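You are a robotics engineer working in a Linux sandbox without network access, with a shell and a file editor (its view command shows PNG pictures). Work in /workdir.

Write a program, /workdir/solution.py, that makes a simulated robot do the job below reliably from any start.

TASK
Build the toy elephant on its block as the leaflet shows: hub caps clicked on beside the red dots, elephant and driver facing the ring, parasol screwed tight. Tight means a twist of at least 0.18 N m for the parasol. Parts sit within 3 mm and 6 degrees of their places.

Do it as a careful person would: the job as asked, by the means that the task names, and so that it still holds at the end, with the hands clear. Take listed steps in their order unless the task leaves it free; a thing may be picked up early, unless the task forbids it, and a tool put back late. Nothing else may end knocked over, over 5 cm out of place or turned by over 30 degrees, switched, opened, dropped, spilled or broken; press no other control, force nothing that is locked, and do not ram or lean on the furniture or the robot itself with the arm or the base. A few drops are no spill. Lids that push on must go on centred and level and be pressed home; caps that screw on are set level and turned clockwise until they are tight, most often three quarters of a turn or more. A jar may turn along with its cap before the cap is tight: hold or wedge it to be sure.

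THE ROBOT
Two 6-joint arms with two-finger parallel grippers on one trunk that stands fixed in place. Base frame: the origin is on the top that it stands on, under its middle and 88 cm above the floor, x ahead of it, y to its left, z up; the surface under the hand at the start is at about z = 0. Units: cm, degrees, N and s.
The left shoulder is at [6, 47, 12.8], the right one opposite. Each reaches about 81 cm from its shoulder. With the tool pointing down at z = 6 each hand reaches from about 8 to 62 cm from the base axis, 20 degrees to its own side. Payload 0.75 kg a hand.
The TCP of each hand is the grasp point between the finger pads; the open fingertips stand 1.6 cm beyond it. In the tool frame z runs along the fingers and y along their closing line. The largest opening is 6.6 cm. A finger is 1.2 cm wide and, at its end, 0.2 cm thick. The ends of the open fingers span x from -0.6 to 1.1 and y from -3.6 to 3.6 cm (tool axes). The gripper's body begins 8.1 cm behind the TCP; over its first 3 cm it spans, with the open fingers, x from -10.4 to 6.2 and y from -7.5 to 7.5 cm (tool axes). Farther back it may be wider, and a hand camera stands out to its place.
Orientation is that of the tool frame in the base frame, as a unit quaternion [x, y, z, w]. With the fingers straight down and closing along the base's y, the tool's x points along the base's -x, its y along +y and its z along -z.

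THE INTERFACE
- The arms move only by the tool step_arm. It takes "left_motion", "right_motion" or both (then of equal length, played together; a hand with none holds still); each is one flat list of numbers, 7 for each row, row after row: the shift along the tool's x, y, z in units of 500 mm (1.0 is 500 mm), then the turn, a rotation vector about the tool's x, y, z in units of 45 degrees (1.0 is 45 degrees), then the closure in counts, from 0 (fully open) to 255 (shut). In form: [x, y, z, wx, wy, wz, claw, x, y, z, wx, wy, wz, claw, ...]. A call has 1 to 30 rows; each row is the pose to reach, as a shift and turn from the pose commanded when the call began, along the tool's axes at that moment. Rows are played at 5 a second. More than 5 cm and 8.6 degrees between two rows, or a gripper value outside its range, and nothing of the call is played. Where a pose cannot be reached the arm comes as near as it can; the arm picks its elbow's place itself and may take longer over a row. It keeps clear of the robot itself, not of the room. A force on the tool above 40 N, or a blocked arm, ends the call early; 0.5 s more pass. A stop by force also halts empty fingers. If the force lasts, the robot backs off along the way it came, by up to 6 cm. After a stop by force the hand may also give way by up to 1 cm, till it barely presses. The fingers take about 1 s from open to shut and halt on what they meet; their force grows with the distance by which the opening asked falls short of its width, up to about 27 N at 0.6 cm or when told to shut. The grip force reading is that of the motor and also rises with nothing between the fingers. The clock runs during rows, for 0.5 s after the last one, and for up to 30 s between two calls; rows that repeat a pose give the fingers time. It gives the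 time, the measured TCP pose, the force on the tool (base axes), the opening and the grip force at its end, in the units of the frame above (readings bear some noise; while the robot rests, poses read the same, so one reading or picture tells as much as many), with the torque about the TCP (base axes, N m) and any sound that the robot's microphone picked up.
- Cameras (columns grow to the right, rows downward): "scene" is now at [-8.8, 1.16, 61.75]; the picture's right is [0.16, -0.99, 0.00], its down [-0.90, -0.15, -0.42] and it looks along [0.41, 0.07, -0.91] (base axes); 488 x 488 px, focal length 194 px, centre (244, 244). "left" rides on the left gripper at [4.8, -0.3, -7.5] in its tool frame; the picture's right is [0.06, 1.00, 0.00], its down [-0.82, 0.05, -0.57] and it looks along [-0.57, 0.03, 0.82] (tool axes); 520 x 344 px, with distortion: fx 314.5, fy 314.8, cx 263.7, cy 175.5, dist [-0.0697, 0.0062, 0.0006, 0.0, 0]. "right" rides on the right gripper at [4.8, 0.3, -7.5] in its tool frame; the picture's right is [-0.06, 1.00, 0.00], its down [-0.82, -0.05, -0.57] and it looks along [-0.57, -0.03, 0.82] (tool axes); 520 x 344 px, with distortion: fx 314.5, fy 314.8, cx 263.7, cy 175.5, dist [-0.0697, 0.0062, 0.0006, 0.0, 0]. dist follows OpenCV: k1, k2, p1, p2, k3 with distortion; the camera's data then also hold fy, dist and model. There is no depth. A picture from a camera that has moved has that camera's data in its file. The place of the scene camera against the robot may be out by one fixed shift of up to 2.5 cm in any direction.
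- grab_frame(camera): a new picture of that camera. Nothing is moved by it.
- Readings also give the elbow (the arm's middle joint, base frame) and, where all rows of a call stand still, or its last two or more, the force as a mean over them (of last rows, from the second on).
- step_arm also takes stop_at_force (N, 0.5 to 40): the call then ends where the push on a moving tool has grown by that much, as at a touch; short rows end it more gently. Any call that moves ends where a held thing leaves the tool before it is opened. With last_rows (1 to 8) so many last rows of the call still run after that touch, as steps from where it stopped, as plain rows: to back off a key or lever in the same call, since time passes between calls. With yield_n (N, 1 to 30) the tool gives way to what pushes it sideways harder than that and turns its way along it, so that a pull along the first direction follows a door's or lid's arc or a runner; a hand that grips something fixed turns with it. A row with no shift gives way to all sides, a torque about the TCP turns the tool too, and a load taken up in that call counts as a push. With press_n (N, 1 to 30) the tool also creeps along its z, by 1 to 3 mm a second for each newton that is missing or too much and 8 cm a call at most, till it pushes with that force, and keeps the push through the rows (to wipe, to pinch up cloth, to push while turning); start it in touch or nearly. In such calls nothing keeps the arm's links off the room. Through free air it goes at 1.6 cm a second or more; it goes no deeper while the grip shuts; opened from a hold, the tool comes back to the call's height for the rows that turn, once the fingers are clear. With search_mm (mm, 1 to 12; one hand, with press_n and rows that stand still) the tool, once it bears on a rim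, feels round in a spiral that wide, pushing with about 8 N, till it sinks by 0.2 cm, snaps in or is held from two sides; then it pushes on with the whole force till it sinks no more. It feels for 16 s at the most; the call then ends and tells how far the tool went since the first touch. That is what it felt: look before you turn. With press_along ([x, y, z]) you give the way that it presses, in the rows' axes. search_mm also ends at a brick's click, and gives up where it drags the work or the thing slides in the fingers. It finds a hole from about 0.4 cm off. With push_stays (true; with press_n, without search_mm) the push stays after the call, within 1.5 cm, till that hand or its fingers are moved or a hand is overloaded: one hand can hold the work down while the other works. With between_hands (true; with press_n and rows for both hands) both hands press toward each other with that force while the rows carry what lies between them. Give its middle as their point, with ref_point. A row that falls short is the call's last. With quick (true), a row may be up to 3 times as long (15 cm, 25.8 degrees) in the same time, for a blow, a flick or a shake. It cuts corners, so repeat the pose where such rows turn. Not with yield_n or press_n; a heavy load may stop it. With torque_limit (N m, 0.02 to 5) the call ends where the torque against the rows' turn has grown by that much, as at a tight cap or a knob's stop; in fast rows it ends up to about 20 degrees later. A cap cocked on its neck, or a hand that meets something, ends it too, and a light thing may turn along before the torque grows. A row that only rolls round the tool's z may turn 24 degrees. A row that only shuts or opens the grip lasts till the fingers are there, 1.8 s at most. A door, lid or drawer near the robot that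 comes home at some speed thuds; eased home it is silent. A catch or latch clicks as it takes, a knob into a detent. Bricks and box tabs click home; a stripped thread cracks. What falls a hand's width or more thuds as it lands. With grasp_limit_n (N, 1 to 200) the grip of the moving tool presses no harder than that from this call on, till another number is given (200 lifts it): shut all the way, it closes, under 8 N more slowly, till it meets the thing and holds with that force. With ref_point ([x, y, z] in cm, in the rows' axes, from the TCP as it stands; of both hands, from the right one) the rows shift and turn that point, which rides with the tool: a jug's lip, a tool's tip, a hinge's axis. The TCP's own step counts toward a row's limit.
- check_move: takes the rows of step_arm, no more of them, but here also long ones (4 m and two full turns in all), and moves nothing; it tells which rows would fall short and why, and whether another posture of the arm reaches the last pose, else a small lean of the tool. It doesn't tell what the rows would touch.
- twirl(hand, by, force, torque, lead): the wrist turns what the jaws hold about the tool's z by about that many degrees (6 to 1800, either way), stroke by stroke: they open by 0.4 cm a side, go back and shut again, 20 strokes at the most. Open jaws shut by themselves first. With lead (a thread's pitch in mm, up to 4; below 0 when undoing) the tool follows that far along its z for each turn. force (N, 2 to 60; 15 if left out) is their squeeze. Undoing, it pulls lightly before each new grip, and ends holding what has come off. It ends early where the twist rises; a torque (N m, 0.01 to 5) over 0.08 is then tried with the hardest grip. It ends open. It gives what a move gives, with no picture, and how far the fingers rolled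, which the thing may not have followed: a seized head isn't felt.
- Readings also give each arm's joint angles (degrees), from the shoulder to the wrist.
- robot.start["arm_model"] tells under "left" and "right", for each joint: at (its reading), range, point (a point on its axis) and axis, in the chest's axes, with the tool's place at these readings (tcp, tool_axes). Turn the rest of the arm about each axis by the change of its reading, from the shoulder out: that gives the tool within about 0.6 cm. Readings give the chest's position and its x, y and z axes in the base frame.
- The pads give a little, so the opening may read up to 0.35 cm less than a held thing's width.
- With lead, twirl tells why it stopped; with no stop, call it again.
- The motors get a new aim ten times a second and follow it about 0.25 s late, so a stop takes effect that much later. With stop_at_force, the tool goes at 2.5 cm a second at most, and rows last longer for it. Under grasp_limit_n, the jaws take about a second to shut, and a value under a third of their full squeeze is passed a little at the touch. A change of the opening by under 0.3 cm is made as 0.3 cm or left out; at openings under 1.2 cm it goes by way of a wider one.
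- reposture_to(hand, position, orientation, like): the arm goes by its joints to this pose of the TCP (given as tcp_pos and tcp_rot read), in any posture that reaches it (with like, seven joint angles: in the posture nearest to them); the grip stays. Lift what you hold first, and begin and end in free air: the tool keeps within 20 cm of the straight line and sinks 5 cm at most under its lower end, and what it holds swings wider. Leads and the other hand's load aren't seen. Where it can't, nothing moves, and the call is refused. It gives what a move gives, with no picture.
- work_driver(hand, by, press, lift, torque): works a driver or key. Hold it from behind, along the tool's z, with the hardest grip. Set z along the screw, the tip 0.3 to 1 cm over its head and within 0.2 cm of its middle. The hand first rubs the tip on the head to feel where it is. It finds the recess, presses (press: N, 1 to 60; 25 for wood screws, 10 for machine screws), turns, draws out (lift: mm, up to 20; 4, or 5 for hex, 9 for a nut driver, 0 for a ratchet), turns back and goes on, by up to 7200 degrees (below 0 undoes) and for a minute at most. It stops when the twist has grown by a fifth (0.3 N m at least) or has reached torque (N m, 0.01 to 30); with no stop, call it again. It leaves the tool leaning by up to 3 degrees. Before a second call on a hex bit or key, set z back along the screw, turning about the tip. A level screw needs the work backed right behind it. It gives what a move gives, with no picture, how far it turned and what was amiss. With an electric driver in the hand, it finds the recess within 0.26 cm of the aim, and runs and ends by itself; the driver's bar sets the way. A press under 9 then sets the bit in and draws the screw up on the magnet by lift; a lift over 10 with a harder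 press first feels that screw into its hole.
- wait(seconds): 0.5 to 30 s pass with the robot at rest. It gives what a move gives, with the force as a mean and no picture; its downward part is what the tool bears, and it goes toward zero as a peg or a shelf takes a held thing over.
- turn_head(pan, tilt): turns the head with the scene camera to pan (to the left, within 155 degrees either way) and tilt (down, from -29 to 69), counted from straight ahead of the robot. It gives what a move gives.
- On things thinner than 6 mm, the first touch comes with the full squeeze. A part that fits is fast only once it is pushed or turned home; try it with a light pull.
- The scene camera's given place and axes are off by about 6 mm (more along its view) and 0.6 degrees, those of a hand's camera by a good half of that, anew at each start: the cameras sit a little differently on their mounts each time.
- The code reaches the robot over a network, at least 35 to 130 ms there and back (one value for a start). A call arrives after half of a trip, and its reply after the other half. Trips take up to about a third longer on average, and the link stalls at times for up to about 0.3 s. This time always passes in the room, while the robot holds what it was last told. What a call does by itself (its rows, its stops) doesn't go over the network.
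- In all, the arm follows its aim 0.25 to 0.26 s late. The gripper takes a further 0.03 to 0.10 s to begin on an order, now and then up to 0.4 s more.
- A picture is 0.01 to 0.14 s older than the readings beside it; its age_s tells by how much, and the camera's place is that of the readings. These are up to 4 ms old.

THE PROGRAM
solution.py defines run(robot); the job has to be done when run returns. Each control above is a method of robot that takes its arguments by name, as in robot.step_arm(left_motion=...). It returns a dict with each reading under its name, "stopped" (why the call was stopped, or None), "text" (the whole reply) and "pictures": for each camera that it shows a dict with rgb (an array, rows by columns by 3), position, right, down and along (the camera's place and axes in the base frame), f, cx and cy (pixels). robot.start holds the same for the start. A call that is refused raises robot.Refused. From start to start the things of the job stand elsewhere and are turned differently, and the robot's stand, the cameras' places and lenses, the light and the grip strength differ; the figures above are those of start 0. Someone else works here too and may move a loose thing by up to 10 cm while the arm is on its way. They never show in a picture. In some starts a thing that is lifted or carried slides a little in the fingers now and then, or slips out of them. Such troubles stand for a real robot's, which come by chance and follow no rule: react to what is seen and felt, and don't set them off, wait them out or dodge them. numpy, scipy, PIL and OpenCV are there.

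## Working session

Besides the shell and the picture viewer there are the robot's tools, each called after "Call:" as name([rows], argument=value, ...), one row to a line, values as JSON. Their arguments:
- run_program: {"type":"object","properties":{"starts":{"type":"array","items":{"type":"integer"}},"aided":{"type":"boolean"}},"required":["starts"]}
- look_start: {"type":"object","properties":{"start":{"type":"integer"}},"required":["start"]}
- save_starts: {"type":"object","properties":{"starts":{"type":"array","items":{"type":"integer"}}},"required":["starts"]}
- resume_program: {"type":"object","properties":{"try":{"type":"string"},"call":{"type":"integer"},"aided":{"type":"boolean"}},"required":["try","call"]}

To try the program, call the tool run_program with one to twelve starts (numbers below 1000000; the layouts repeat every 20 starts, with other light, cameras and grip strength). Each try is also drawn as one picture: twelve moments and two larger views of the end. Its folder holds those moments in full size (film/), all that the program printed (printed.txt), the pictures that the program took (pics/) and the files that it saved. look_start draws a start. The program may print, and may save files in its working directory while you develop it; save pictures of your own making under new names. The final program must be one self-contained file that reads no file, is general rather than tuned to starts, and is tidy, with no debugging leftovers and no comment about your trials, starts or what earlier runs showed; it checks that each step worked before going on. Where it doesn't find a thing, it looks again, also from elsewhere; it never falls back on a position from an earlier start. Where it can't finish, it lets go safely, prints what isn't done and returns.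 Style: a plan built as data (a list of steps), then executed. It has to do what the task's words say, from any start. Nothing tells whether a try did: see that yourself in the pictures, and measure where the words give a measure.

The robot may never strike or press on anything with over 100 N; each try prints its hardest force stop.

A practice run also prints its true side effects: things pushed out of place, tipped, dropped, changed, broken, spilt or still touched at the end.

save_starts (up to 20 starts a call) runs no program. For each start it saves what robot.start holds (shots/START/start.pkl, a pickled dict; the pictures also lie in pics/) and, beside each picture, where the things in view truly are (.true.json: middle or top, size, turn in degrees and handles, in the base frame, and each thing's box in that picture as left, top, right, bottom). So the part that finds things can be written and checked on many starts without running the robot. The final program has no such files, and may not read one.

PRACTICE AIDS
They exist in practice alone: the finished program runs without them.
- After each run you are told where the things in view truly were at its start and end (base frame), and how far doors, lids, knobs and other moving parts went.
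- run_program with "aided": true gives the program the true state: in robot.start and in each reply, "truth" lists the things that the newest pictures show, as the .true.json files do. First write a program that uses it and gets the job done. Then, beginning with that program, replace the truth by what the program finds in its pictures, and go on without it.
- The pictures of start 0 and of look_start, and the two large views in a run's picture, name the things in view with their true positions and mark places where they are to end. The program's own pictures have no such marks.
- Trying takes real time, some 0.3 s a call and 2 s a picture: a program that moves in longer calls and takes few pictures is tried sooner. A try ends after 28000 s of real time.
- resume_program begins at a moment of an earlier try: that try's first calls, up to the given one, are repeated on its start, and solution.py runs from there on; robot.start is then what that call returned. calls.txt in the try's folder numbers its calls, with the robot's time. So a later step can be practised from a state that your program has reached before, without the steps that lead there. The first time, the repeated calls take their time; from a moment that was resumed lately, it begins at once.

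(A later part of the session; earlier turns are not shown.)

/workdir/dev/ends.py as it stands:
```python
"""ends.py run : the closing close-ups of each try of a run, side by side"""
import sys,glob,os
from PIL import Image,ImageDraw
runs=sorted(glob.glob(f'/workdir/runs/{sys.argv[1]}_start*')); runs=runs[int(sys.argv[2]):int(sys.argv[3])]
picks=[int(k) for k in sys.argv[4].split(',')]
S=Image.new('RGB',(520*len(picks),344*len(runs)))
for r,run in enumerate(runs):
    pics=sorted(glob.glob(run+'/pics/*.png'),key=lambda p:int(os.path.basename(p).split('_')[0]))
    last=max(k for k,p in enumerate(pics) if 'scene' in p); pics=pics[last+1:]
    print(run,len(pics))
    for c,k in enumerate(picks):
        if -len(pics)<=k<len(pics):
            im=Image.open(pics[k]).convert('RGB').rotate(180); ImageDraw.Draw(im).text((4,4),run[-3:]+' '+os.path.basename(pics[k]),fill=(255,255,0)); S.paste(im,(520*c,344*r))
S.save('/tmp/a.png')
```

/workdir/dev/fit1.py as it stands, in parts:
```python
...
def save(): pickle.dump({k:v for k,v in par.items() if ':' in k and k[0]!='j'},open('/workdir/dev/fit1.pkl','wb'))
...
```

Call:
run_program(starts=[180,181,182,183,184,185,186,187,188,189])

```text
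start 180: the program ran to its end; ended at 1961 s after 912 calls; force stops 0; side effects: none; picture: runs/072_start180/film.png
truly, at the start (base frame, cm): wheeled axle middle [12.8, 26.3, 3.0], turned 66.0 degrees; spoked wheel middle [10.3, -12.8, 3.0], turned -25.0 degrees; wheeled axle middle [19.0, 23.6, 3.0], turned 66.0 degrees; spoked wheel middle [16.4, -15.7, 3.0], turned -25.0 degrees; brass elephant middle [33.0, 19.7, 5.0], turned -12.0 degrees; red saddle middle [20.0, 43.8, 1.7], turned -163.0 degrees; round seat middle [18.6, 11.6, 1.0], turned 5.0 degrees; elephant driver middle [27.0, -4.2, 2.0], turned 125.0 degrees; red hub cap middle [7.7, -18.5, 3.0], turned -25.0 degrees; red hub cap middle [13.8, -21.4, 3.0], turned -25.0 degrees; parasol middle [28.5, -26.8, 3.0], turned -165.0 degrees; toy cart middle [21.8, 3.0, 4.7], turned -90.0 degrees; axle rest middle [16.0, 25.1, 1.6], turned -114.0 degrees; toy elephant leaflet middle [48.7, 3.6, 13.3], turned -90.0 degrees; parasol block middle [36.8, -24.2, 1.0], turned -119.0 degrees
truly, at the end (base frame, cm): wheeled axle middle [18.2, 2.8, 4.3], turned -4.0 degrees; spoked wheel middle [26.8, -1.0, 4.2], turned 164.0 degrees; wheeled axle middle [27.0, 2.4, 4.3], turned 176.0 degrees; spoked wheel middle [18.0, -0.6, 4.2], turned -4.0 degrees; brass elephant middle [20.5, 3.2, 10.0], turned -95.0 degrees; red saddle middle [23.0, 2.9, 12.0], turned -97.0 degrees; round seat middle [23.0, 3.0, 14.7], turned -9.0 degrees; elephant driver middle [17.8, 3.4, 16.1], turned -94.0 degrees; red hub cap middle [26.7, -2.2, 4.3], turned -4.0 degrees; red hub cap middle [17.9, -1.8, 4.3], turned 176.0 degrees; parasol middle [23.0, 3.0, 17.9], turned -174.0 degrees; parasol block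 middle [36.8, -24.2, 1.0], turned -119.0 degrees; axle rest middle [16.0, 25.1, 1.6], turned -114.0 degrees; wheel rack middle [12.2, -17.0, 1.2], turned -115.0 degrees
Setback: the front cap does not sit in its place.
Setback: something was heard to come loose.
The parasol is tight at 0.65 N m.
The toy elephant is built.

start 181: the program ran to its end; ended at 178 s after 72 calls; force stops 0; side effects: none; picture: runs/072_start181/film.png
truly, at the start (base frame, cm): wheeled axle middle [23.8, 14.8, 3.0], turned 121.0 degrees; spoked wheel middle [11.0, -14.7, 3.0], turned -12.0 degrees; wheeled axle middle [29.6, 18.4, 3.0], turned 121.0 degrees; spoked wheel middle [17.7, -16.1, 3.0], turned -12.0 degrees; brass elephant middle [36.1, 36.0, 5.0], turned 103.0 degrees; red saddle middle [21.3, 33.7, 1.7], turned -173.0 degrees; round seat middle [12.2, 30.2, 1.0], turned 162.0 degrees; elephant driver middle [22.7, -8.4, 2.0], turned -107.0 degrees; red hub cap middle [9.8, -20.8, 3.0], turned -11.0 degrees; red hub cap middle [16.4, -22.2, 3.0], turned -11.0 degrees; parasol middle [32.0, -18.6, 4.4], turned -104.0 degrees; axle rest middle [26.6, 16.8, 1.6], turned -59.0 degrees; toy cart middle [21.8, 3.0, 4.7], turned -90.0 degrees; parasol block middle [32.0, -18.6, 1.0], turned -104.0 degrees; toy elephant leaflet middle [49.9, -1.9, 13.3], turned -90.0 degrees
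truly, at the end (base frame, cm): wheeled axle middle [18.3, 2.7, 4.3], turned -171.0 degrees; spoked wheel middle [11.0, -14.7, 3.0], turned -12.0 degrees; wheeled axle middle [29.6, 18.4, 3.0], turned 155.0 degrees; spoked wheel middle [17.7, -16.1, 3.0], turned -12.0 degrees; brass elephant middle [36.1, 36.0, 5.0], turned 103.0 degrees; red saddle middle [21.3, 33.7, 1.7], turned -173.0 degrees; round seat middle [12.2, 30.2, 1.0], turned 162.0 degrees; elephant driver middle [22.7, -8.4, 2.0], turned -107.0 degrees; red hub cap middle [9.8, -20.8, 3.0], turned -11.0 degrees; parasol middle [32.0, -18.6, 4.4], turned -104.0 degrees; parasol block middle [32.0, -18.6, 1.0], turned -104.0 degrees; axle rest middle [26.6, 16.8, 1.6], turned -59.0 degrees; wheel rack middle [13.9, -18.4, 1.2], turned -102.0 degrees
Setback: the rest cannot be moved out of the way.
Setback: the rest cannot be moved out of the way.
Setback: the rest cannot be moved out of the way.
Setback: the rest cannot be moved out of the way.
Setback: the rest cannot be moved out of the way.
Setback: the rest cannot be moved out of the way.
Setback: the rest cannot be moved out of the way.
Not done: front axle, rear axle, front wheel, rear wheel, front cap, rear cap, elephant, saddle, seat, driver, parasol.

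start 182: the program ran to its end; ended at 1422 s after 686 calls; force stops 0; side effects: none; picture: runs/072_start182/film.png
truly, at the start (base frame, cm): wheeled axle middle [33.1, 16.6, 3.0], turned 92.0 degrees; spoked wheel middle [21.9, -22.0, 3.0], turned 34.0 degrees; wheeled axle middle [39.9, 16.9, 3.0], turned 92.0 degrees; spoked wheel middle [27.5, -18.2, 3.0], turned 34.0 degrees; brass elephant middle [53.9, 28.6, 5.0], turned -76.0 degrees; red saddle middle [17.3, 5.2, 1.7], turned 25.0 degrees; round seat middle [19.2, 35.9, 1.0], turned 179.0 degrees; elephant driver middle [40.2, -12.8, 2.0], turned 145.0 degrees; red hub cap middle [25.4, -27.1, 3.0], turned 34.0 degrees; red hub cap middle [31.0, -23.4, 3.0], turned 34.0 degrees; parasol middle [41.8, -27.7, 4.4], turned -101.0 degrees; toy cart middle [36.8, -2.0, 4.7], turned -90.0 degrees; axle rest middle [36.4, 16.9, 1.6], turned -88.0 degrees; wheel rack middle [26.5, -22.5, 1.2], turned -56.0 degrees; parasol block middle [41.8, -27.7, 1.0], turned -101.0 degrees; toy elephant leaflet middle [63.7, -9.0, 13.3], turned -88.0 degrees
truly, at the end (base frame, cm): wheeled axle middle [33.2, -2.2, 4.3], turned -4.0 degrees; spoked wheel middle [41.8, -6.0, 4.2], turned 176.0 degrees; wheeled axle middle [42.0, -2.6, 4.3], turned 176.0 degrees; spoked wheel middle [33.0, -5.6, 4.2], turned -4.0 degrees; brass elephant middle [35.5, -1.8, 10.0], turned -95.0 degrees; red saddle middle [38.0, -1.9, 12.0], turned -97.0 degrees; round seat middle [38.1, -2.1, 14.7], turned -85.0 degrees; elephant driver middle [32.7, -1.6, 16.1], turned -95.0 degrees; red hub cap middle [41.7, -7.2, 4.3], turned -4.0 degrees; parasol middle [38.0, -2.0, 17.9], turned 55.0 degrees; parasol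 block middle [41.9, -27.7, 1.0], turned -101.0 degrees; wheel rack middle [26.4, -22.5, 1.2], turned -56.0 degrees; axle rest middle [36.4, 16.9, 1.6], turned -88.0 degrees
The parasol is tight at 0.72 N m.
The toy elephant is built.

start 183: the program ran to its end; ended at 1319 s after 677 calls; force stops 0; side effects: none; picture: runs/072_start183/film.png
truly, at the start (base frame, cm): wheeled axle middle [23.4, 18.5, 3.0], turned 90.0 degrees; spoked wheel middle [12.5, -11.9, 3.0], turned 20.0 degrees; wheeled axle middle [30.2, 18.5, 3.0], turned 90.0 degrees; spoked wheel middle [18.9, -9.6, 3.0], turned 20.0 degrees; brass elephant middle [40.2, 15.6, 5.0], turned 2.0 degrees; red saddle middle [30.5, 34.1, 1.7], turned -1.0 degrees; round seat middle [3.5, 15.1, 1.0], turned -113.0 degrees; elephant driver middle [35.7, -12.4, 2.0], turned 102.0 degrees; red hub cap middle [14.7, -17.8, 3.0], turned 20.0 degrees; red hub cap middle [21.0, -15.5, 3.0], turned 20.0 degrees; parasol middle [24.8, -30.8, 2.4], turned 17.0 degrees; toy cart middle [31.8, 3.0, 4.7], turned -90.0 degrees; axle rest middle [26.8, 18.7, 1.6], turned -90.0 degrees; parasol block middle [41.6, -22.0, 1.0], turned -90.0 degrees; toy elephant leaflet middle [55.5, 8.9, 13.3], turned -90.0 degrees; wheel rack middle [16.8, -13.6, 1.2], turned -70.0 degrees
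truly, at the end (base frame, cm): wheeled axle middle [28.2, 2.8, 4.3], turned -4.0 degrees; spoked wheel middle [36.8, -1.0, 4.2], turned 176.0 degrees; wheeled axle middle [37.0, 2.4, 4.3], turned 176.0 degrees; spoked wheel middle [28.0, -0.6, 4.2], turned -5.0 degrees; brass elephant middle [30.5, 3.2, 10.0], turned -95.0 degrees; red saddle middle [33.0, 3.0, 12.0], turned -97.0 degrees; round seat middle [33.1, 3.0, 14.7], turned -92.0 degrees; elephant driver middle [27.7, 3.4, 16.1], turned -93.0 degrees; red hub cap middle [36.7, -2.2, 4.3], turned -4.0 degrees; parasol middle [33.0, 3.0, 17.9], turned 64.0 degrees; axle rest middle [26.8, 22.2, 1.6], turned -90.0 degrees; parasol block middle [41.6, -22.0, 1.0], turned -90.0 degrees
The parasol is tight at 0.67 N m.
The toy elephant is built.

start 184: the program ran to its end; ended at 1369 s after 692 calls; force stops 0; side effects: none; picture: runs/072_start184/film.png
truly, at the start (base frame, cm): wheeled axle middle [27.8, 19.1, 3.0], turned 91.0 degrees; spoked wheel middle [24.4, -18.5, 3.0], turned 25.0 degrees; wheeled axle middle [34.6, 19.2, 3.0], turned 91.0 degrees; spoked wheel middle [30.5, -15.6, 3.0], turned 25.0 degrees; brass elephant middle [47.4, 15.0, 5.0], turned 158.0 degrees; red saddle middle [24.0, 1.3, 1.7], turned 126.0 degrees; round seat middle [11.3, 12.3, 1.0], turned 105.0 degrees; elephant driver middle [48.0, -13.8, 2.0], turned 49.0 degrees; red hub cap middle [33.2, -21.2, 3.0], turned 25.0 degrees; parasol middle [54.6, -34.5, 2.4], turned -137.0 degrees; toy cart middle [36.8, -2.0, 4.7], turned -90.0 degrees; wheel rack middle [28.8, -19.7, 1.2], turned -65.0 degrees; axle rest middle [31.2, 19.4, 1.6], turned -89.0 degrees; parasol block middle [46.6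, -27.0, 1.0], turned -90.0 degrees; toy elephant leaflet middle [65.0, -0.1, 13.3], turned -90.0 degrees
truly, at the end (base frame, cm): wheeled axle middle [33.3, -2.4, 4.3], turned -1.0 degrees; spoked wheel middle [42.0, -5.9, 4.2], turned 179.0 degrees; wheeled axle middle [42.1, -2.5, 4.3], turned 179.0 degrees; spoked wheel middle [33.2, -5.7, 4.2], turned -1.0 degrees; brass elephant middle [35.6, -2.0, 10.0], turned -93.0 degrees; red saddle middle [38.1, -2.2, 12.0], turned 90.0 degrees; round seat middle [38.1, -2.2, 14.7], turned -140.0 degrees; elephant driver middle [32.8, -1.9, 16.1], turned -92.0 degrees; parasol middle [38.1, -2.1, 17.9], turned -180.0 degrees; wheel rack middle [28.8, -19.7, 1.2], turned -65.0 degrees; parasol block middle [46.6, -27.0, 1.0], turned -90.0 degrees; axle rest middle [31.3, 19.4, 1.6], turned -89.0 degrees
The parasol is tight at 0.46 N m.
The toy elephant is built.

start 185: the program ran to its end; ended at 1511 s after 740 calls; force stops 0; side effects: none; picture: runs/072_start185/film.png
truly, at the start (base frame, cm): wheeled axle middle [15.0, 4.1, 3.0], turned 102.0 degrees; spoked wheel middle [15.8, -14.6, 3.0], turned 25.0 degrees; wheeled axle middle [21.6, 5.5, 3.0], turned 102.0 degrees; spoked wheel middle [22.0, -11.6, 3.0], turned 25.0 degrees; brass elephant middle [46.1, 24.2, 5.0], turned -176.0 degrees; red saddle middle [30.7, 7.5, 1.7], turned 123.0 degrees; round seat middle [35.1, 35.0, 1.0], turned 150.0 degrees; elephant driver middle [36.2, -20.3, 2.0], turned -110.0 degrees; parasol middle [44.3, -37.5, 2.4], turned -167.0 degrees; toy cart middle [36.8, -2.0, 4.7], turned -90.0 degrees; wheel rack middle [20.3, -15.8, 1.2], turned -65.0 degrees; axle rest middle [18.3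, 5.0, 1.6], turned -78.0 degrees; parasol block middle [46.6, -27.0, 1.0], turned -90.0 degrees; toy elephant leaflet middle [64.1, -1.0, 13.3], turned -89.0 degrees
truly, at the end (base frame, cm): wheeled axle middle [33.2, -2.2, 4.3], turned -4.0 degrees; spoked wheel middle [33.0, -5.5, 4.2], turned -5.0 degrees; brass elephant middle [35.5, -1.8, 10.0], turned -95.0 degrees; red saddle middle [38.0, -2.1, 12.0], turned -97.0 degrees; round seat middle [38.0, -2.0, 14.7], turned -4.0 degrees; elephant driver middle [32.7, -1.6, 16.1], turned -95.0 degrees; parasol middle [38.0, -2.0, 17.9], turned 127.0 degrees; parasol block middle [46.6, -27.0, 1.0], turned -90.0 degrees; wheel rack middle [20.3, -15.8, 1.2], turned -64.0 degrees
Setback: the rear wheel does not sit in its place.
The parasol is tight at 0.60 N m.
The toy elephant is built.

start 186: the program ran to its end; ended at 1352 s after 673 calls; force stops 0; side effects: none; picture: runs/072_start186/film.png
truly, at the start (base frame, cm): wheeled axle middle [13.5, 14.4, 3.0], turned 93.0 degrees; spoked wheel middle [9.9, -15.0, 3.0], turned 4.0 degrees; wheeled axle middle [20.3, 14.8, 3.0], turned 93.0 degrees; spoked wheel middle [16.7, -14.5, 3.0], turned 4.0 degrees; brass elephant middle [33.3, 21.8, 5.0], turned -176.0 degrees; red saddle middle [28.8, 37.8, 1.7], turned -75.0 degrees; round seat middle [5.7, 20.6, 1.0], turned 146.0 degrees; elephant driver middle [30.5, -14.9, 2.0], turned -49.0 degrees; red hub cap middle [10.4, -21.2, 3.0], turned 4.0 degrees; red hub cap middle [17.2, -20.7, 3.0], turned 4.0 degrees; parasol middle [34.2, -38.8, 2.4], turned 81.0 degrees; toy cart middle [21.8, -2.0, 4.7], turned -90.0 degrees; toy elephant leaflet middle [50.0, 2.4, 13.3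], turned -90.0 degrees; axle rest middle [16.9, 14.8, 1.6], turned -87.0 degrees; parasol block middle [31.6, -27.0, 1.0], turned -90.0 degrees; wheel rack middle [13.7, -17.7, 1.2], turned -86.0 degrees
truly, at the end (base frame, cm): wheeled axle middle [18.2, -2.2, 4.3], turned 174.0 degrees; spoked wheel middle [26.8, -5.9, 4.2], turned 176.0 degrees; wheeled axle middle [27.0, -2.6, 4.3], turned 174.0 degrees; spoked wheel middle [18.0, -5.5, 4.2], turned -7.0 degrees; brass elephant middle [20.5, -1.8, 10.0], turned -95.0 degrees; red saddle middle [23.0, -1.9, 12.0], turned -92.0 degrees; round seat middle [23.0, -2.0, 14.7], turned -178.0 degrees; elephant driver middle [17.7, -1.5, 16.1], turned -99.0 degrees; red hub cap middle [26.7, -7.2, 4.3], turned -3.0 degrees; red hub cap middle [17.9, -6.8, 4.3], turned 176.0 degrees; parasol middle [23.0, -2.0, 17.9], turned -157.0 degrees; parasol block middle [31.6, -27.0, 1.0], turned -90.0 degrees; wheel rack middle [13.6, -17.9, 1.2], turned -86.0 degrees; axle rest middle [16.2, 16.8, 1.6], turned -88.0 degrees
The parasol is tight at 0.53 N m.
The toy elephant is built.

start 187: the program ran to its end; ended at 1356 s after 665 calls; force stops 0; side effects: none; picture: runs/072_start187/film.png
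truly, at the start (base frame, cm): wheeled axle middle [23.5, 23.7, 3.0], turned 93.0 degrees; spoked wheel middle [12.3, -9.0, 3.0], turned -13.0 degrees; wheeled axle middle [30.3, 24.1, 3.0], turned 93.0 degrees; spoked wheel middle [18.9, -10.6, 3.0], turned -13.0 degrees; brass elephant middle [41.2, 24.1, 5.0], turned -16.0 degrees; red saddle middle [40.9, 41.9, 1.7], turned -21.0 degrees; round seat middle [13.3, 23.7, 1.0], turned -31.0 degrees; elephant driver middle [35.7, -6.8, 2.0], turned 49.0 degrees; parasol middle [27.4, -29.4, 3.0], turned 164.0 degrees; toy cart middle [31.7, 3.0, 4.7], turned -90.0 degrees; axle rest middle [26.9, 24.1, 1.6], turned -87.0 degrees; wheel rack middle [15.0, -12.8, 1.2], turned -103.0 degrees; toy elephant leaflet middle [57.8, -0.6, 13.3], turned -91.0 degrees; parasol block middle [34.4, -28.9, 1.0], turned -119.0 degrees
truly, at the end (base frame, cm): wheeled axle middle [28.3, 2.8, 4.3], turned -2.0 degrees; spoked wheel middle [36.9, -0.8, 4.2], turned 164.0 degrees; wheeled axle middle [37.0, 2.4, 4.3], turned 178.0 degrees; spoked wheel middle [28.1, -0.6, 4.2], turned -4.0 degrees; brass elephant middle [30.6, 3.2, 10.0], turned -94.0 degrees; red saddle middle [33.0, 2.9, 12.0], turned 89.0 degrees; round seat middle [33.1, 2.9, 14.7], turned 49.0 degrees; elephant driver middle [27.8, 3.4, 16.1], turned -95.0 degrees; red hub cap middle [36.9, -2.2, 4.3], turned -2.0 degrees; parasol middle [33.1, 3.0, 17.9], turned -166.0 degrees; parasol block middle [34.4, -28.9, 1.0], turned -119.0 degrees; axle rest middle [26.9, 24.1, 1.6], turned -87.0 degrees
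The parasol is tight at 0.41 N m.
The toy elephant is built.

start 188: the program ran to its end; ended at 1338 s after 681 calls; force stops 0; side effects: none; picture: runs/072_start188/film.png
truly, at the start (base frame, cm): wheeled axle middle [13.4, 17.0, 3.0], turned 101.0 degrees; spoked wheel middle [20.2, -11.4, 3.0], turned 34.0 degrees; wheeled axle middle [20.1, 18.3, 3.0], turned 101.0 degrees; spoked wheel middle [25.9, -7.5, 3.0], turned 34.0 degrees; brass elephant middle [40.8, 16.3, 5.0], turned 159.0 degrees; red saddle middle [23.7, 40.2, 1.7], turned -154.0 degrees; round seat middle [42.1, 35.0, 1.0], turned -135.0 degrees; elephant driver middle [46.2, -13.4, 2.0], turned 107.0 degrees; red hub cap middle [29.4, -12.7, 3.0], turned 35.0 degrees; parasol middle [26.6, -30.4, 2.4], turned -137.0 degrees; toy cart middle [31.8, 3.0, 4.7], turned -90.0 degrees; wheel rack middle [24.8, -11.9, 1.2], turned -56.0 degrees; axle rest middle [16.7, 17.9, 1.6], turned -79.0 degrees; parasol block middle [41.6, -22.0, 1.0], turned -90.0 degrees; toy elephant leaflet middle [60.0, 5.9, 13.3], turned -90.0 degrees
truly, at the end (base frame, cm): wheeled axle middle [28.2, 2.8, 4.3], turned -4.0 degrees; wheeled axle middle [37.0, 2.4, 4.3], turned 157.0 degrees; spoked wheel middle [28.0, -0.6, 4.2], turned 177.0 degrees; brass elephant middle [30.5, 3.2, 10.0], turned -95.0 degrees; red saddle middle [33.0, 2.9, 12.0], turned 83.0 degrees; round seat middle [33.0, 3.0, 14.7], turned -147.0 degrees; elephant driver middle [27.8, 3.4, 16.1], turned -93.0 degrees; parasol middle [33.0, 3.0, 17.9], turned 151.0 degrees; parasol block middle [41.6, -22.0, 1.0], turned -90.0 degrees; axle rest middle [16.7, 17.9, 1.6], turned -79.0 degrees
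The parasol is tight at 0.59 N m.
The toy elephant is built.

start 189: the program ran to its end; ended at 1321 s after 664 calls; force stops 1, the hardest at 40 N; side effects: none; picture: runs/072_start189/film.png
truly, at the start (base frame, cm): wheeled axle middle [10.6, 13.8, 3.0], turned 88.0 degrees; spoked wheel middle [16.6, -17.7, 3.0], turned 0.0 degrees; wheeled axle middle [17.4, 13.6, 3.0], turned 88.0 degrees; spoked wheel middle [23.4, -17.7, 3.0], turned 0.0 degrees; brass elephant middle [30.4, 6.4, 5.0], turned -20.0 degrees; red saddle middle [36.4, 24.3, 1.7], turned 19.0 degrees; round seat middle [20.9, 32.6, 1.0], turned -107.0 degrees; elephant driver middle [35.9, -16.1, 2.0], turned 27.0 degrees; red hub cap middle [16.6, -23.9, 3.0], turned 1.0 degrees; red hub cap middle [23.4, -23.9, 3.0], turned 1.0 degrees; parasol middle [34.2, -25.5, 2.4], turned 36.0 degrees; toy elephant leaflet middle [49.0, -7.0, 13.3], turned -90.0 degrees; toy cart middle [21.8, -7.0, 4.7], turned -90.0 degrees; axle rest middle [14.0, 13.9, 1.6], turned -92.0 degrees; wheel rack middle [20.1, -20.7, 1.2], turned -90.0 degrees; parasol block middle [31.6, -32.0, 1.0], turned -90.0 degrees
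truly, at the end (base frame, cm): wheeled axle middle [18.2, -7.2, 4.3], turned 175.0 degrees; wheeled axle middle [27.0, -7.6, 4.3], turned 176.0 degrees; spoked wheel middle [18.0, -10.6, 4.2], turned 176.0 degrees; brass elephant middle [20.5, -6.8, 10.0], turned -95.0 degrees; red saddle middle [23.0, -7.1, 12.0], turned 88.0 degrees; round seat middle [23.0, -7.1, 14.7], turned 29.0 degrees; elephant driver middle [17.7, -6.6, 16.1], turned -93.0 degrees; red hub cap middle [17.9, -11.8, 4.3], turned 176.0 degrees; parasol middle [23.0, -7.0, 17.9], turned -88.0 degrees; parasol block middle [31.6, -32.0, 1.0], turned -90.0 degrees; wheel rack middle [20.0, -20.7, 1.2], turned -89.0 degrees
Setback: the right hand was stopped on its way.
The parasol is tight at 0.53 N m.
The toy elephant is built.
```

```bash
cd /workdir; cmp solution.py /tmp/final_v3.py && cmp solution.py runs/072_start181/solution.py && echo "solution.py = v3 = the file tried"; python3 dev/ends.py 072 2 7 2,3,-2,-1; cp /tmp/a.png /tmp/e1.png; python3 - <<'E'
from PIL import Image,ImageDraw
import glob,os
r='/workdir/runs/072_start181/pics/'
pics=sorted(glob.glob(r+'*.png'))
print([os.path.basename(p)[:-4] for p in pics])
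E
sed -n 1,75p runs/072_start181/calls.txt | tr '\n' ';'
```

```text
solution.py = v3 = the file tried
/workdir/runs/072_start182 7
/workdir/runs/072_start183 7
/workdir/runs/072_start184 7
/workdir/runs/072_start185 7
/workdir/runs/072_start186 7
['000_left', '000_right', '000_scene', '004_scene', '007_right', '012_left', '014_left', '017_left', '020_left', '022_left', '026_left', '030_left', '033_left', '035_left', '040_left', '042_left', '045_left', '047_left', '052_left', '057_scene', '058_scene', '061_left', '064_scene', '067_left', '070_scene', '072_left', '075_scene', '079_left', '083_scene', '085_left', '088_scene', '092_left']
1 1.4 s reposture_to;2 2.4 s reposture_to;3 3.6 s turn_head;4 3.7 s grab_frame;5 14.0 s step_arm;6 14.2 s grab_frame;7 19.4 s step_arm;8 25.0 s step_arm;9 25.1 s grab_frame;10 29.7 s step_arm;11 29.8 s grab_frame;12 34.7 s step_arm;13 34.8 s grab_frame;14 40.8 s step_arm;15 40.9 s grab_frame;16 44.6 s step_arm;17 44.6 s grab_frame;18 47.0 s step_arm;19 49.5 s step_arm;20 49.6 s grab_frame;21 52.6 s step_arm;22 55.6 s step_arm;23 55.7 s grab_frame;24 60.2 s step_arm;25 60.3 s grab_frame;26 62.8 s step_arm;27 62.8 s grab_frame;28 65.2 s step_arm;29 67.2 s step_arm;30 69.2 s step_arm;31 69.3 s grab_frame;32 71.5 s step_arm;33 71.5 s grab_frame;34 75.3 s step_arm;35 75.4 s grab_frame;36 79.0 s step_arm;37 79.1 s grab_frame;38 81.5 s step_arm;39 83.0 s step_arm;40 85.7 s step_arm;41 85.8 s grab_frame;42 87.5 s step_arm;43 92.7 s step_arm;44 92.8 s grab_frame;45 94.1 s grab_frame;46 99.6 s step_arm;47 99.7 s grab_frame;48 106.4 s step_arm;49 106.5 s grab_frame;50 113.0 s step_arm;51 113.1 s grab_frame;52 120.7 s step_arm;53 120.8 s grab_frame;54 125.3 s step_arm;55 125.4 s grab_frame;56 131.0 s step_arm;57 131.1 s grab_frame;58 137.8 s step_arm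;59 139.2 s step_arm;60 139.3 s grab_frame;61 147.2 s step_arm;62 148.6 s step_arm;63 148.7 s grab_frame;64 152.6 s step_arm;65 152.7 s grab_frame;66 157.8 s step_arm;67 158.0 s grab_frame;68 164.8 s step_arm;69 167.2 s step_arm;70 167.3 s grab_frame;71 175.1 s step_arm;72 177.5 s step_arm;
```

View /workdir/runs/072_start181/film.png

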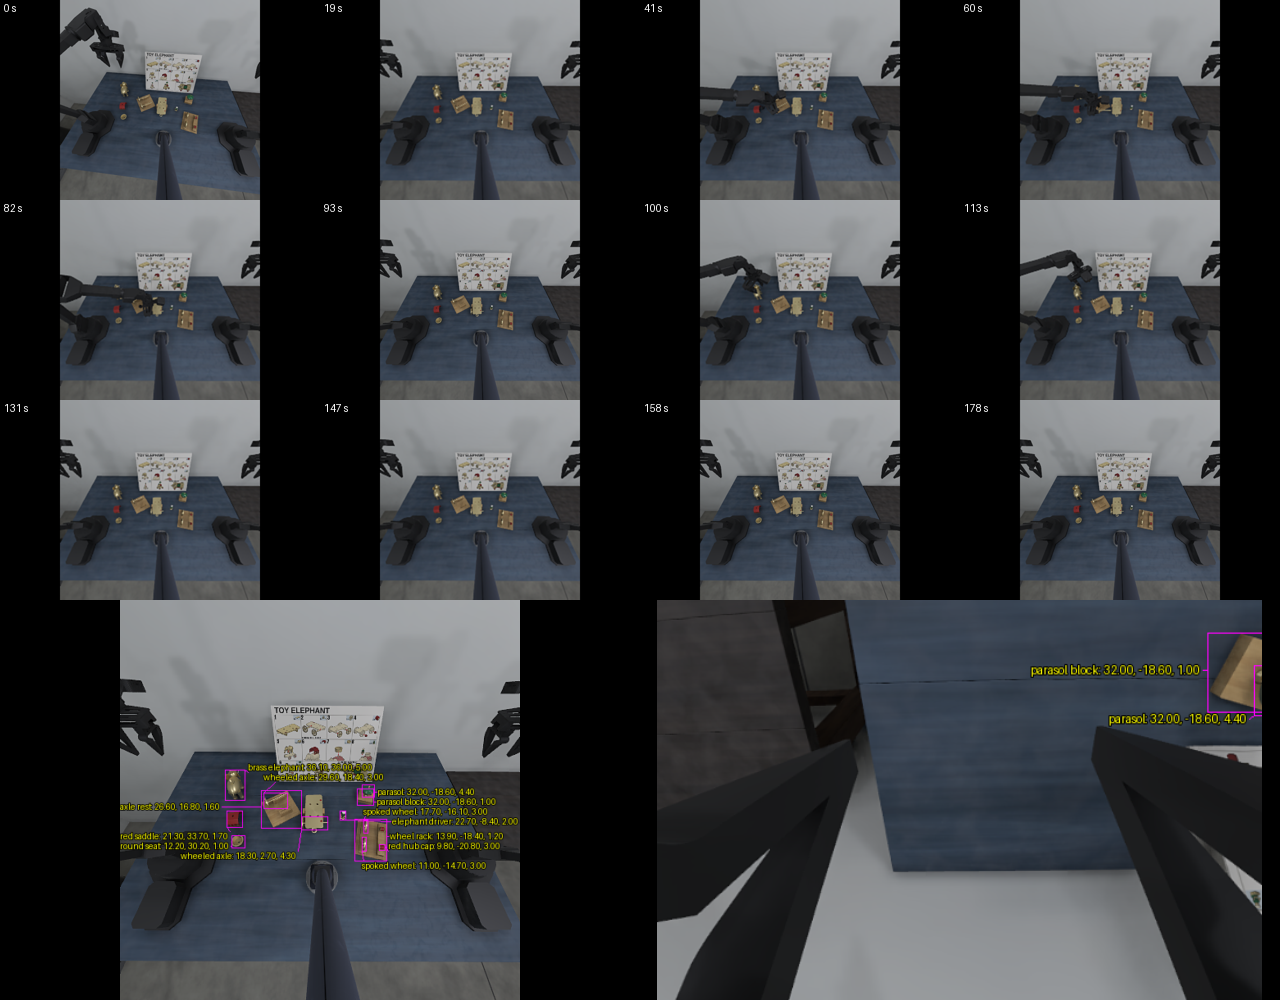

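View /tmp/e1.png

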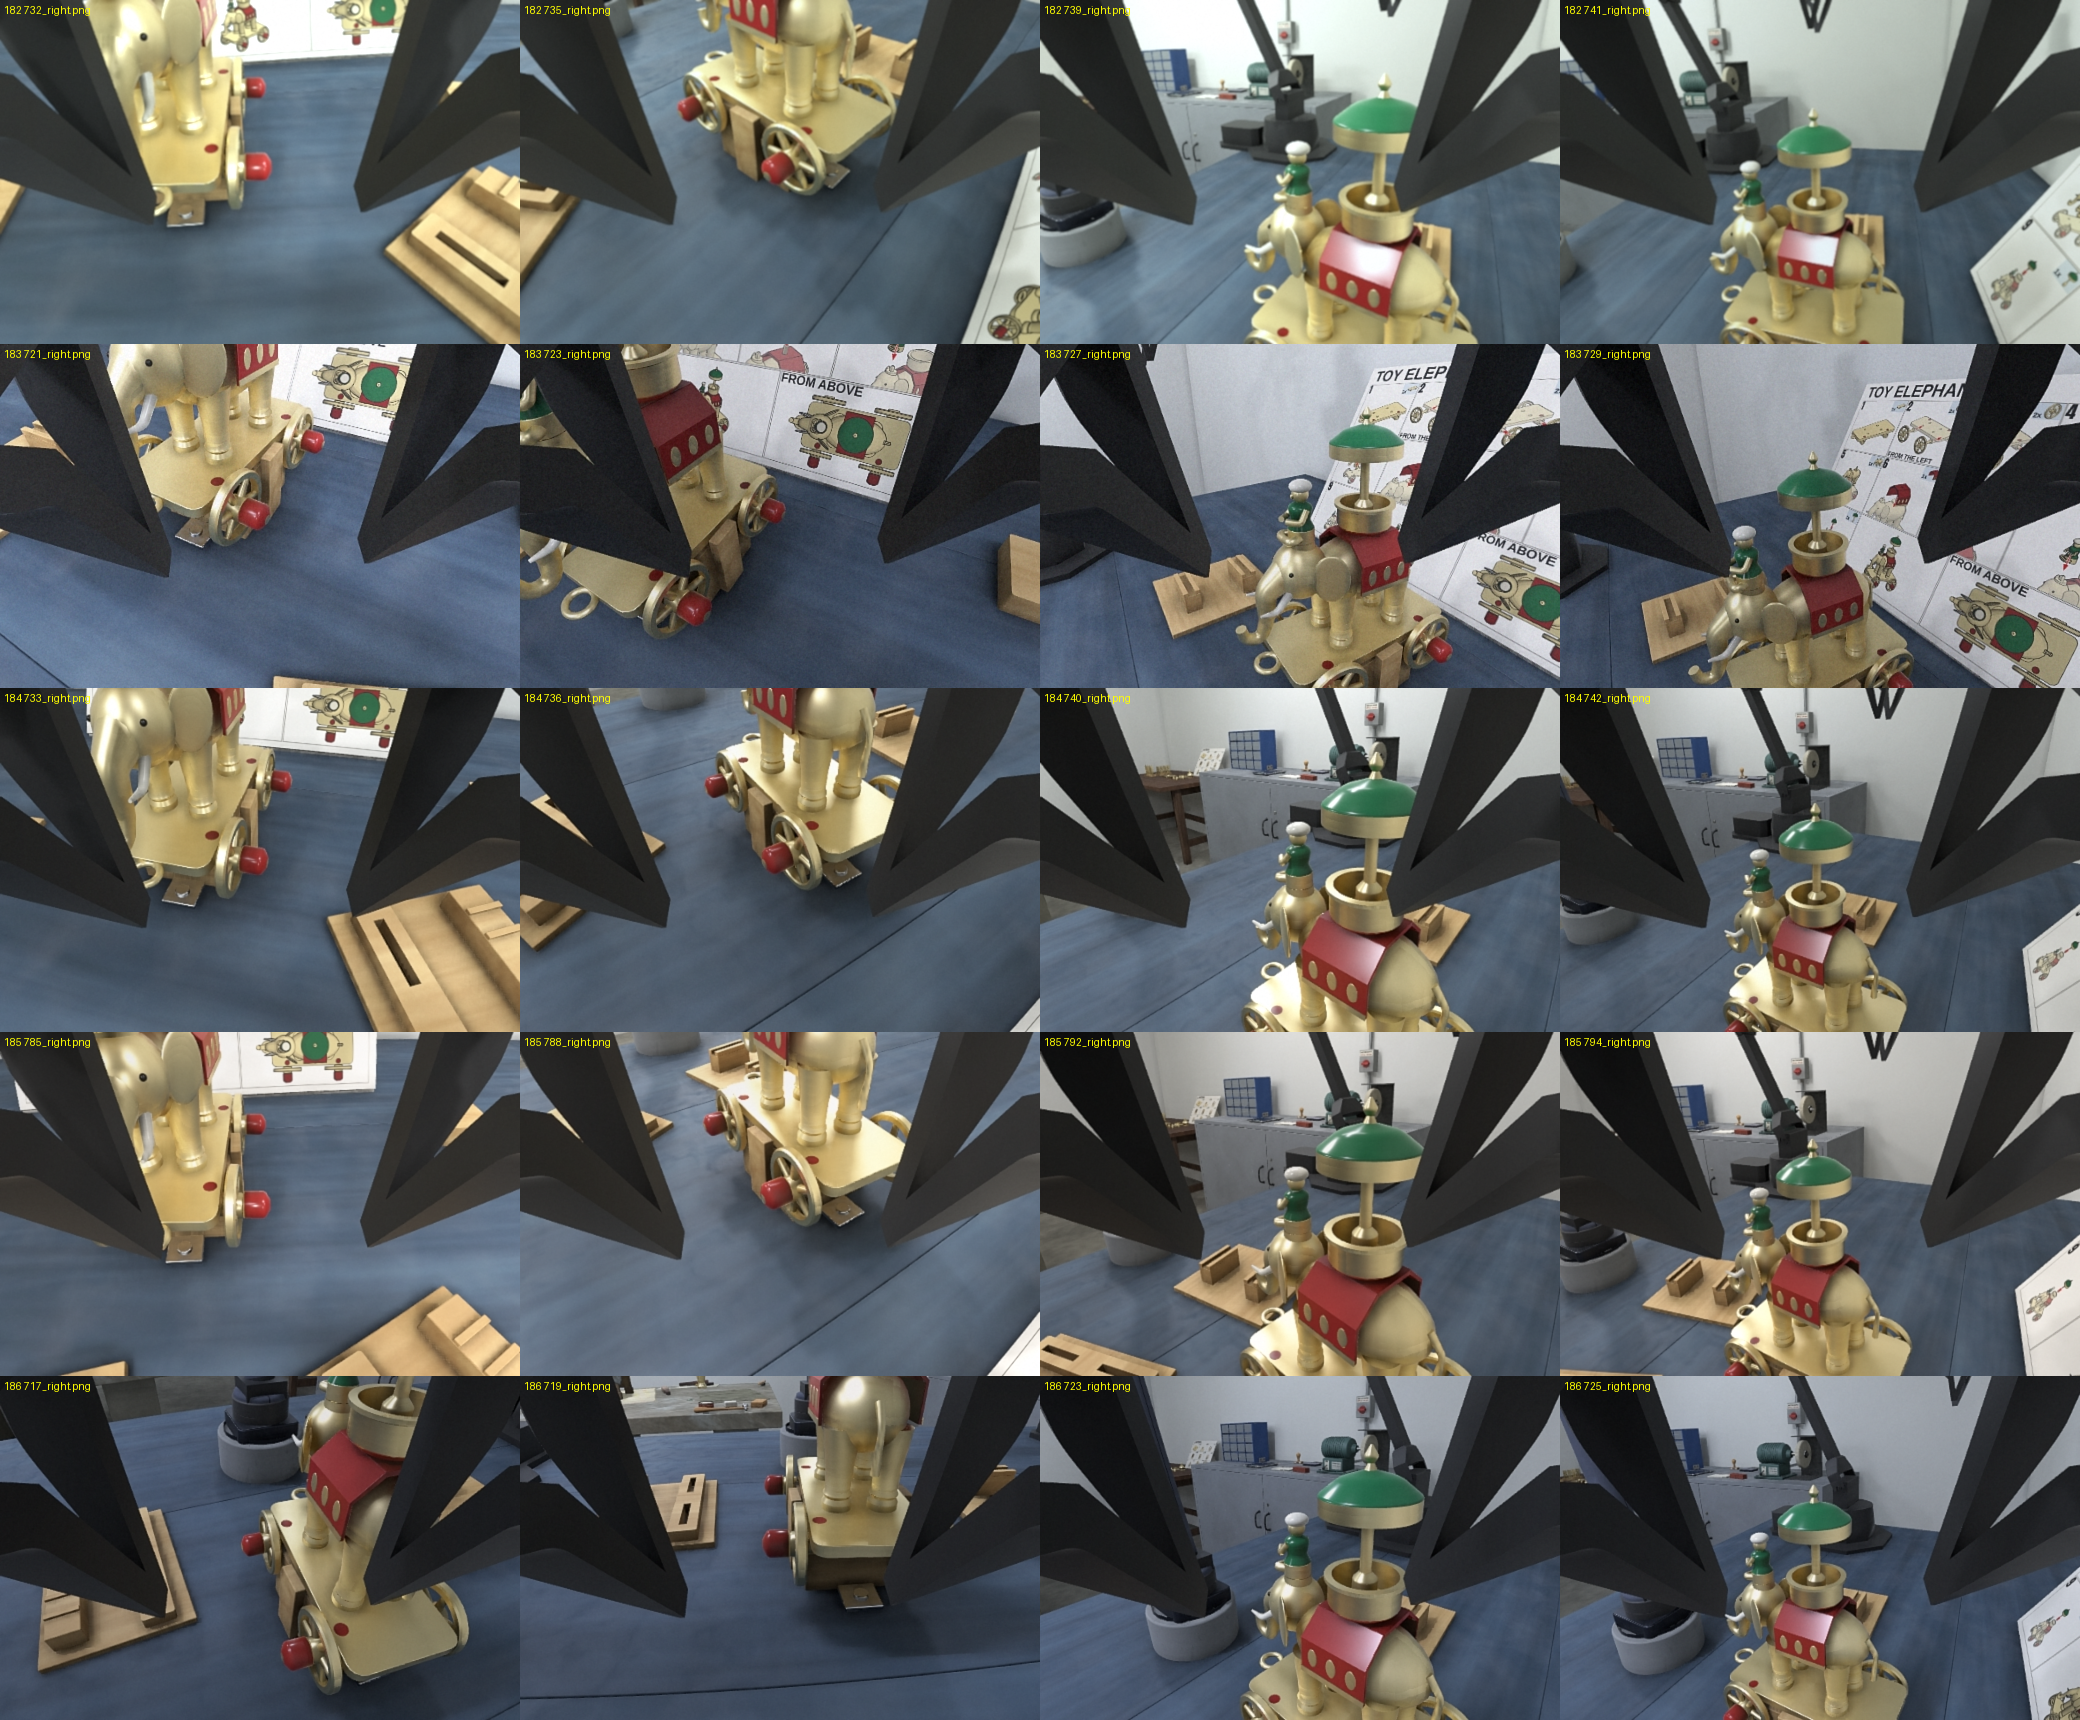

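```bash
cd /workdir; python3 dev/ends.py 072 0 1 2,3,-2,-1; cp /tmp/a.png /tmp/e0.png; python3 dev/ends.py 072 7 10 2,3,-2,-1; python3 -c "
from PIL import Image
a,b=Image.open('/tmp/e0.png'),Image.open('/tmp/a.png');S=Image.new('RGB',(a.width,a.height+b.height));S.paste(a,(0,0));S.paste(b,(0,a.height));S.save('/tmp/e2.png')"; grep -nE "open\(|pickle|truth|/workdir|/tmp" solution.py
```

```text
/workdir/runs/072_start180 7
/workdir/runs/072_start187 7
/workdir/runs/072_start188 7
/workdir/runs/072_start189 7
```

View /tmp/e2.png

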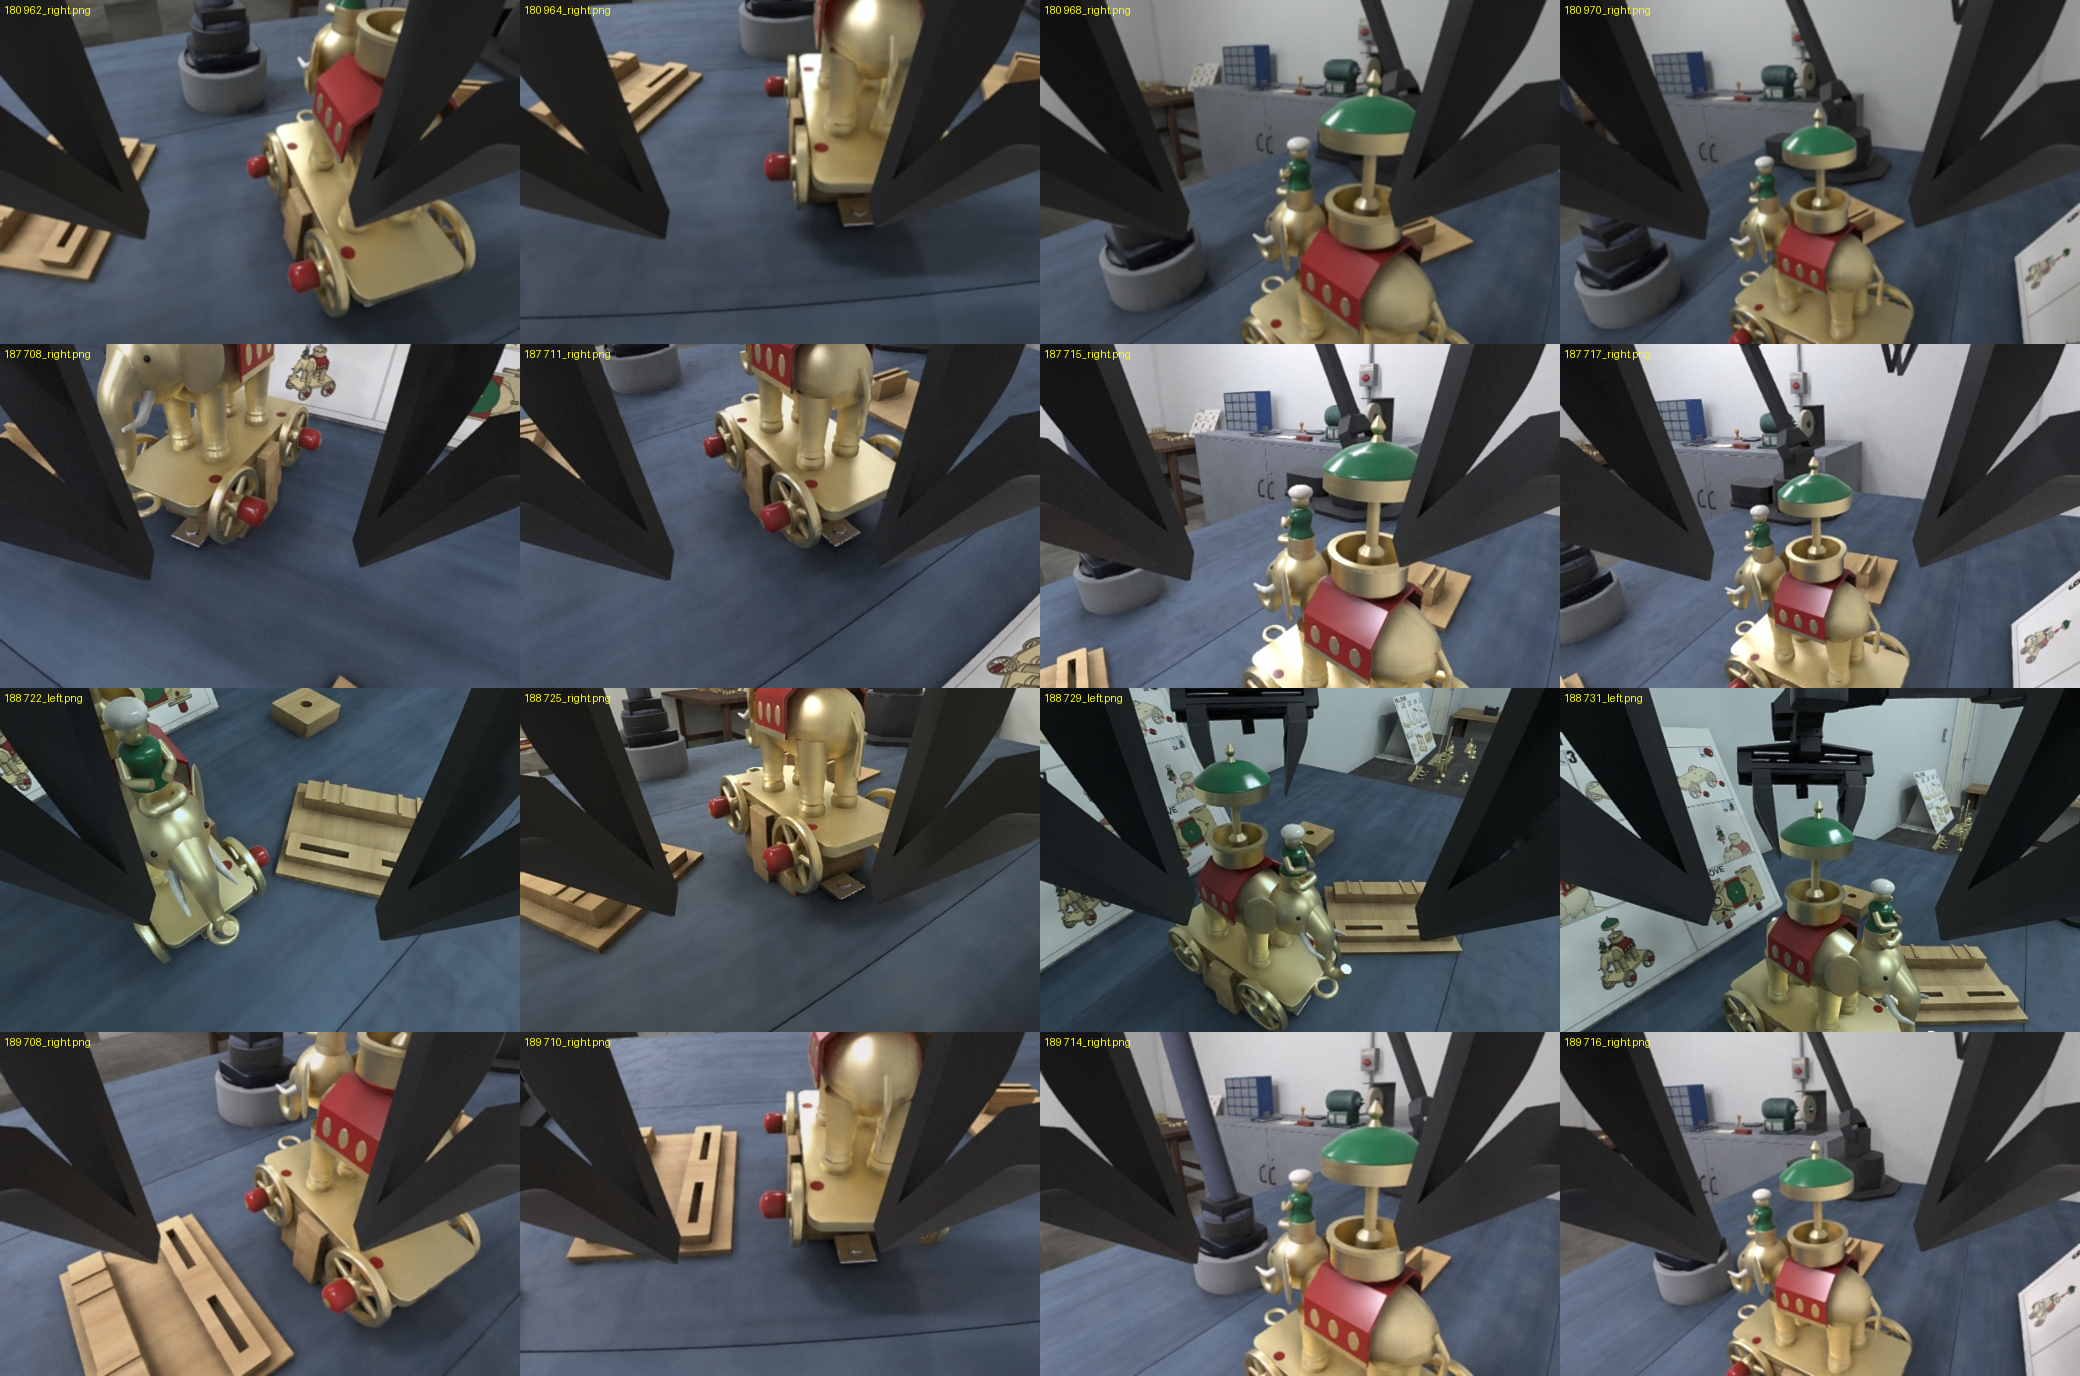

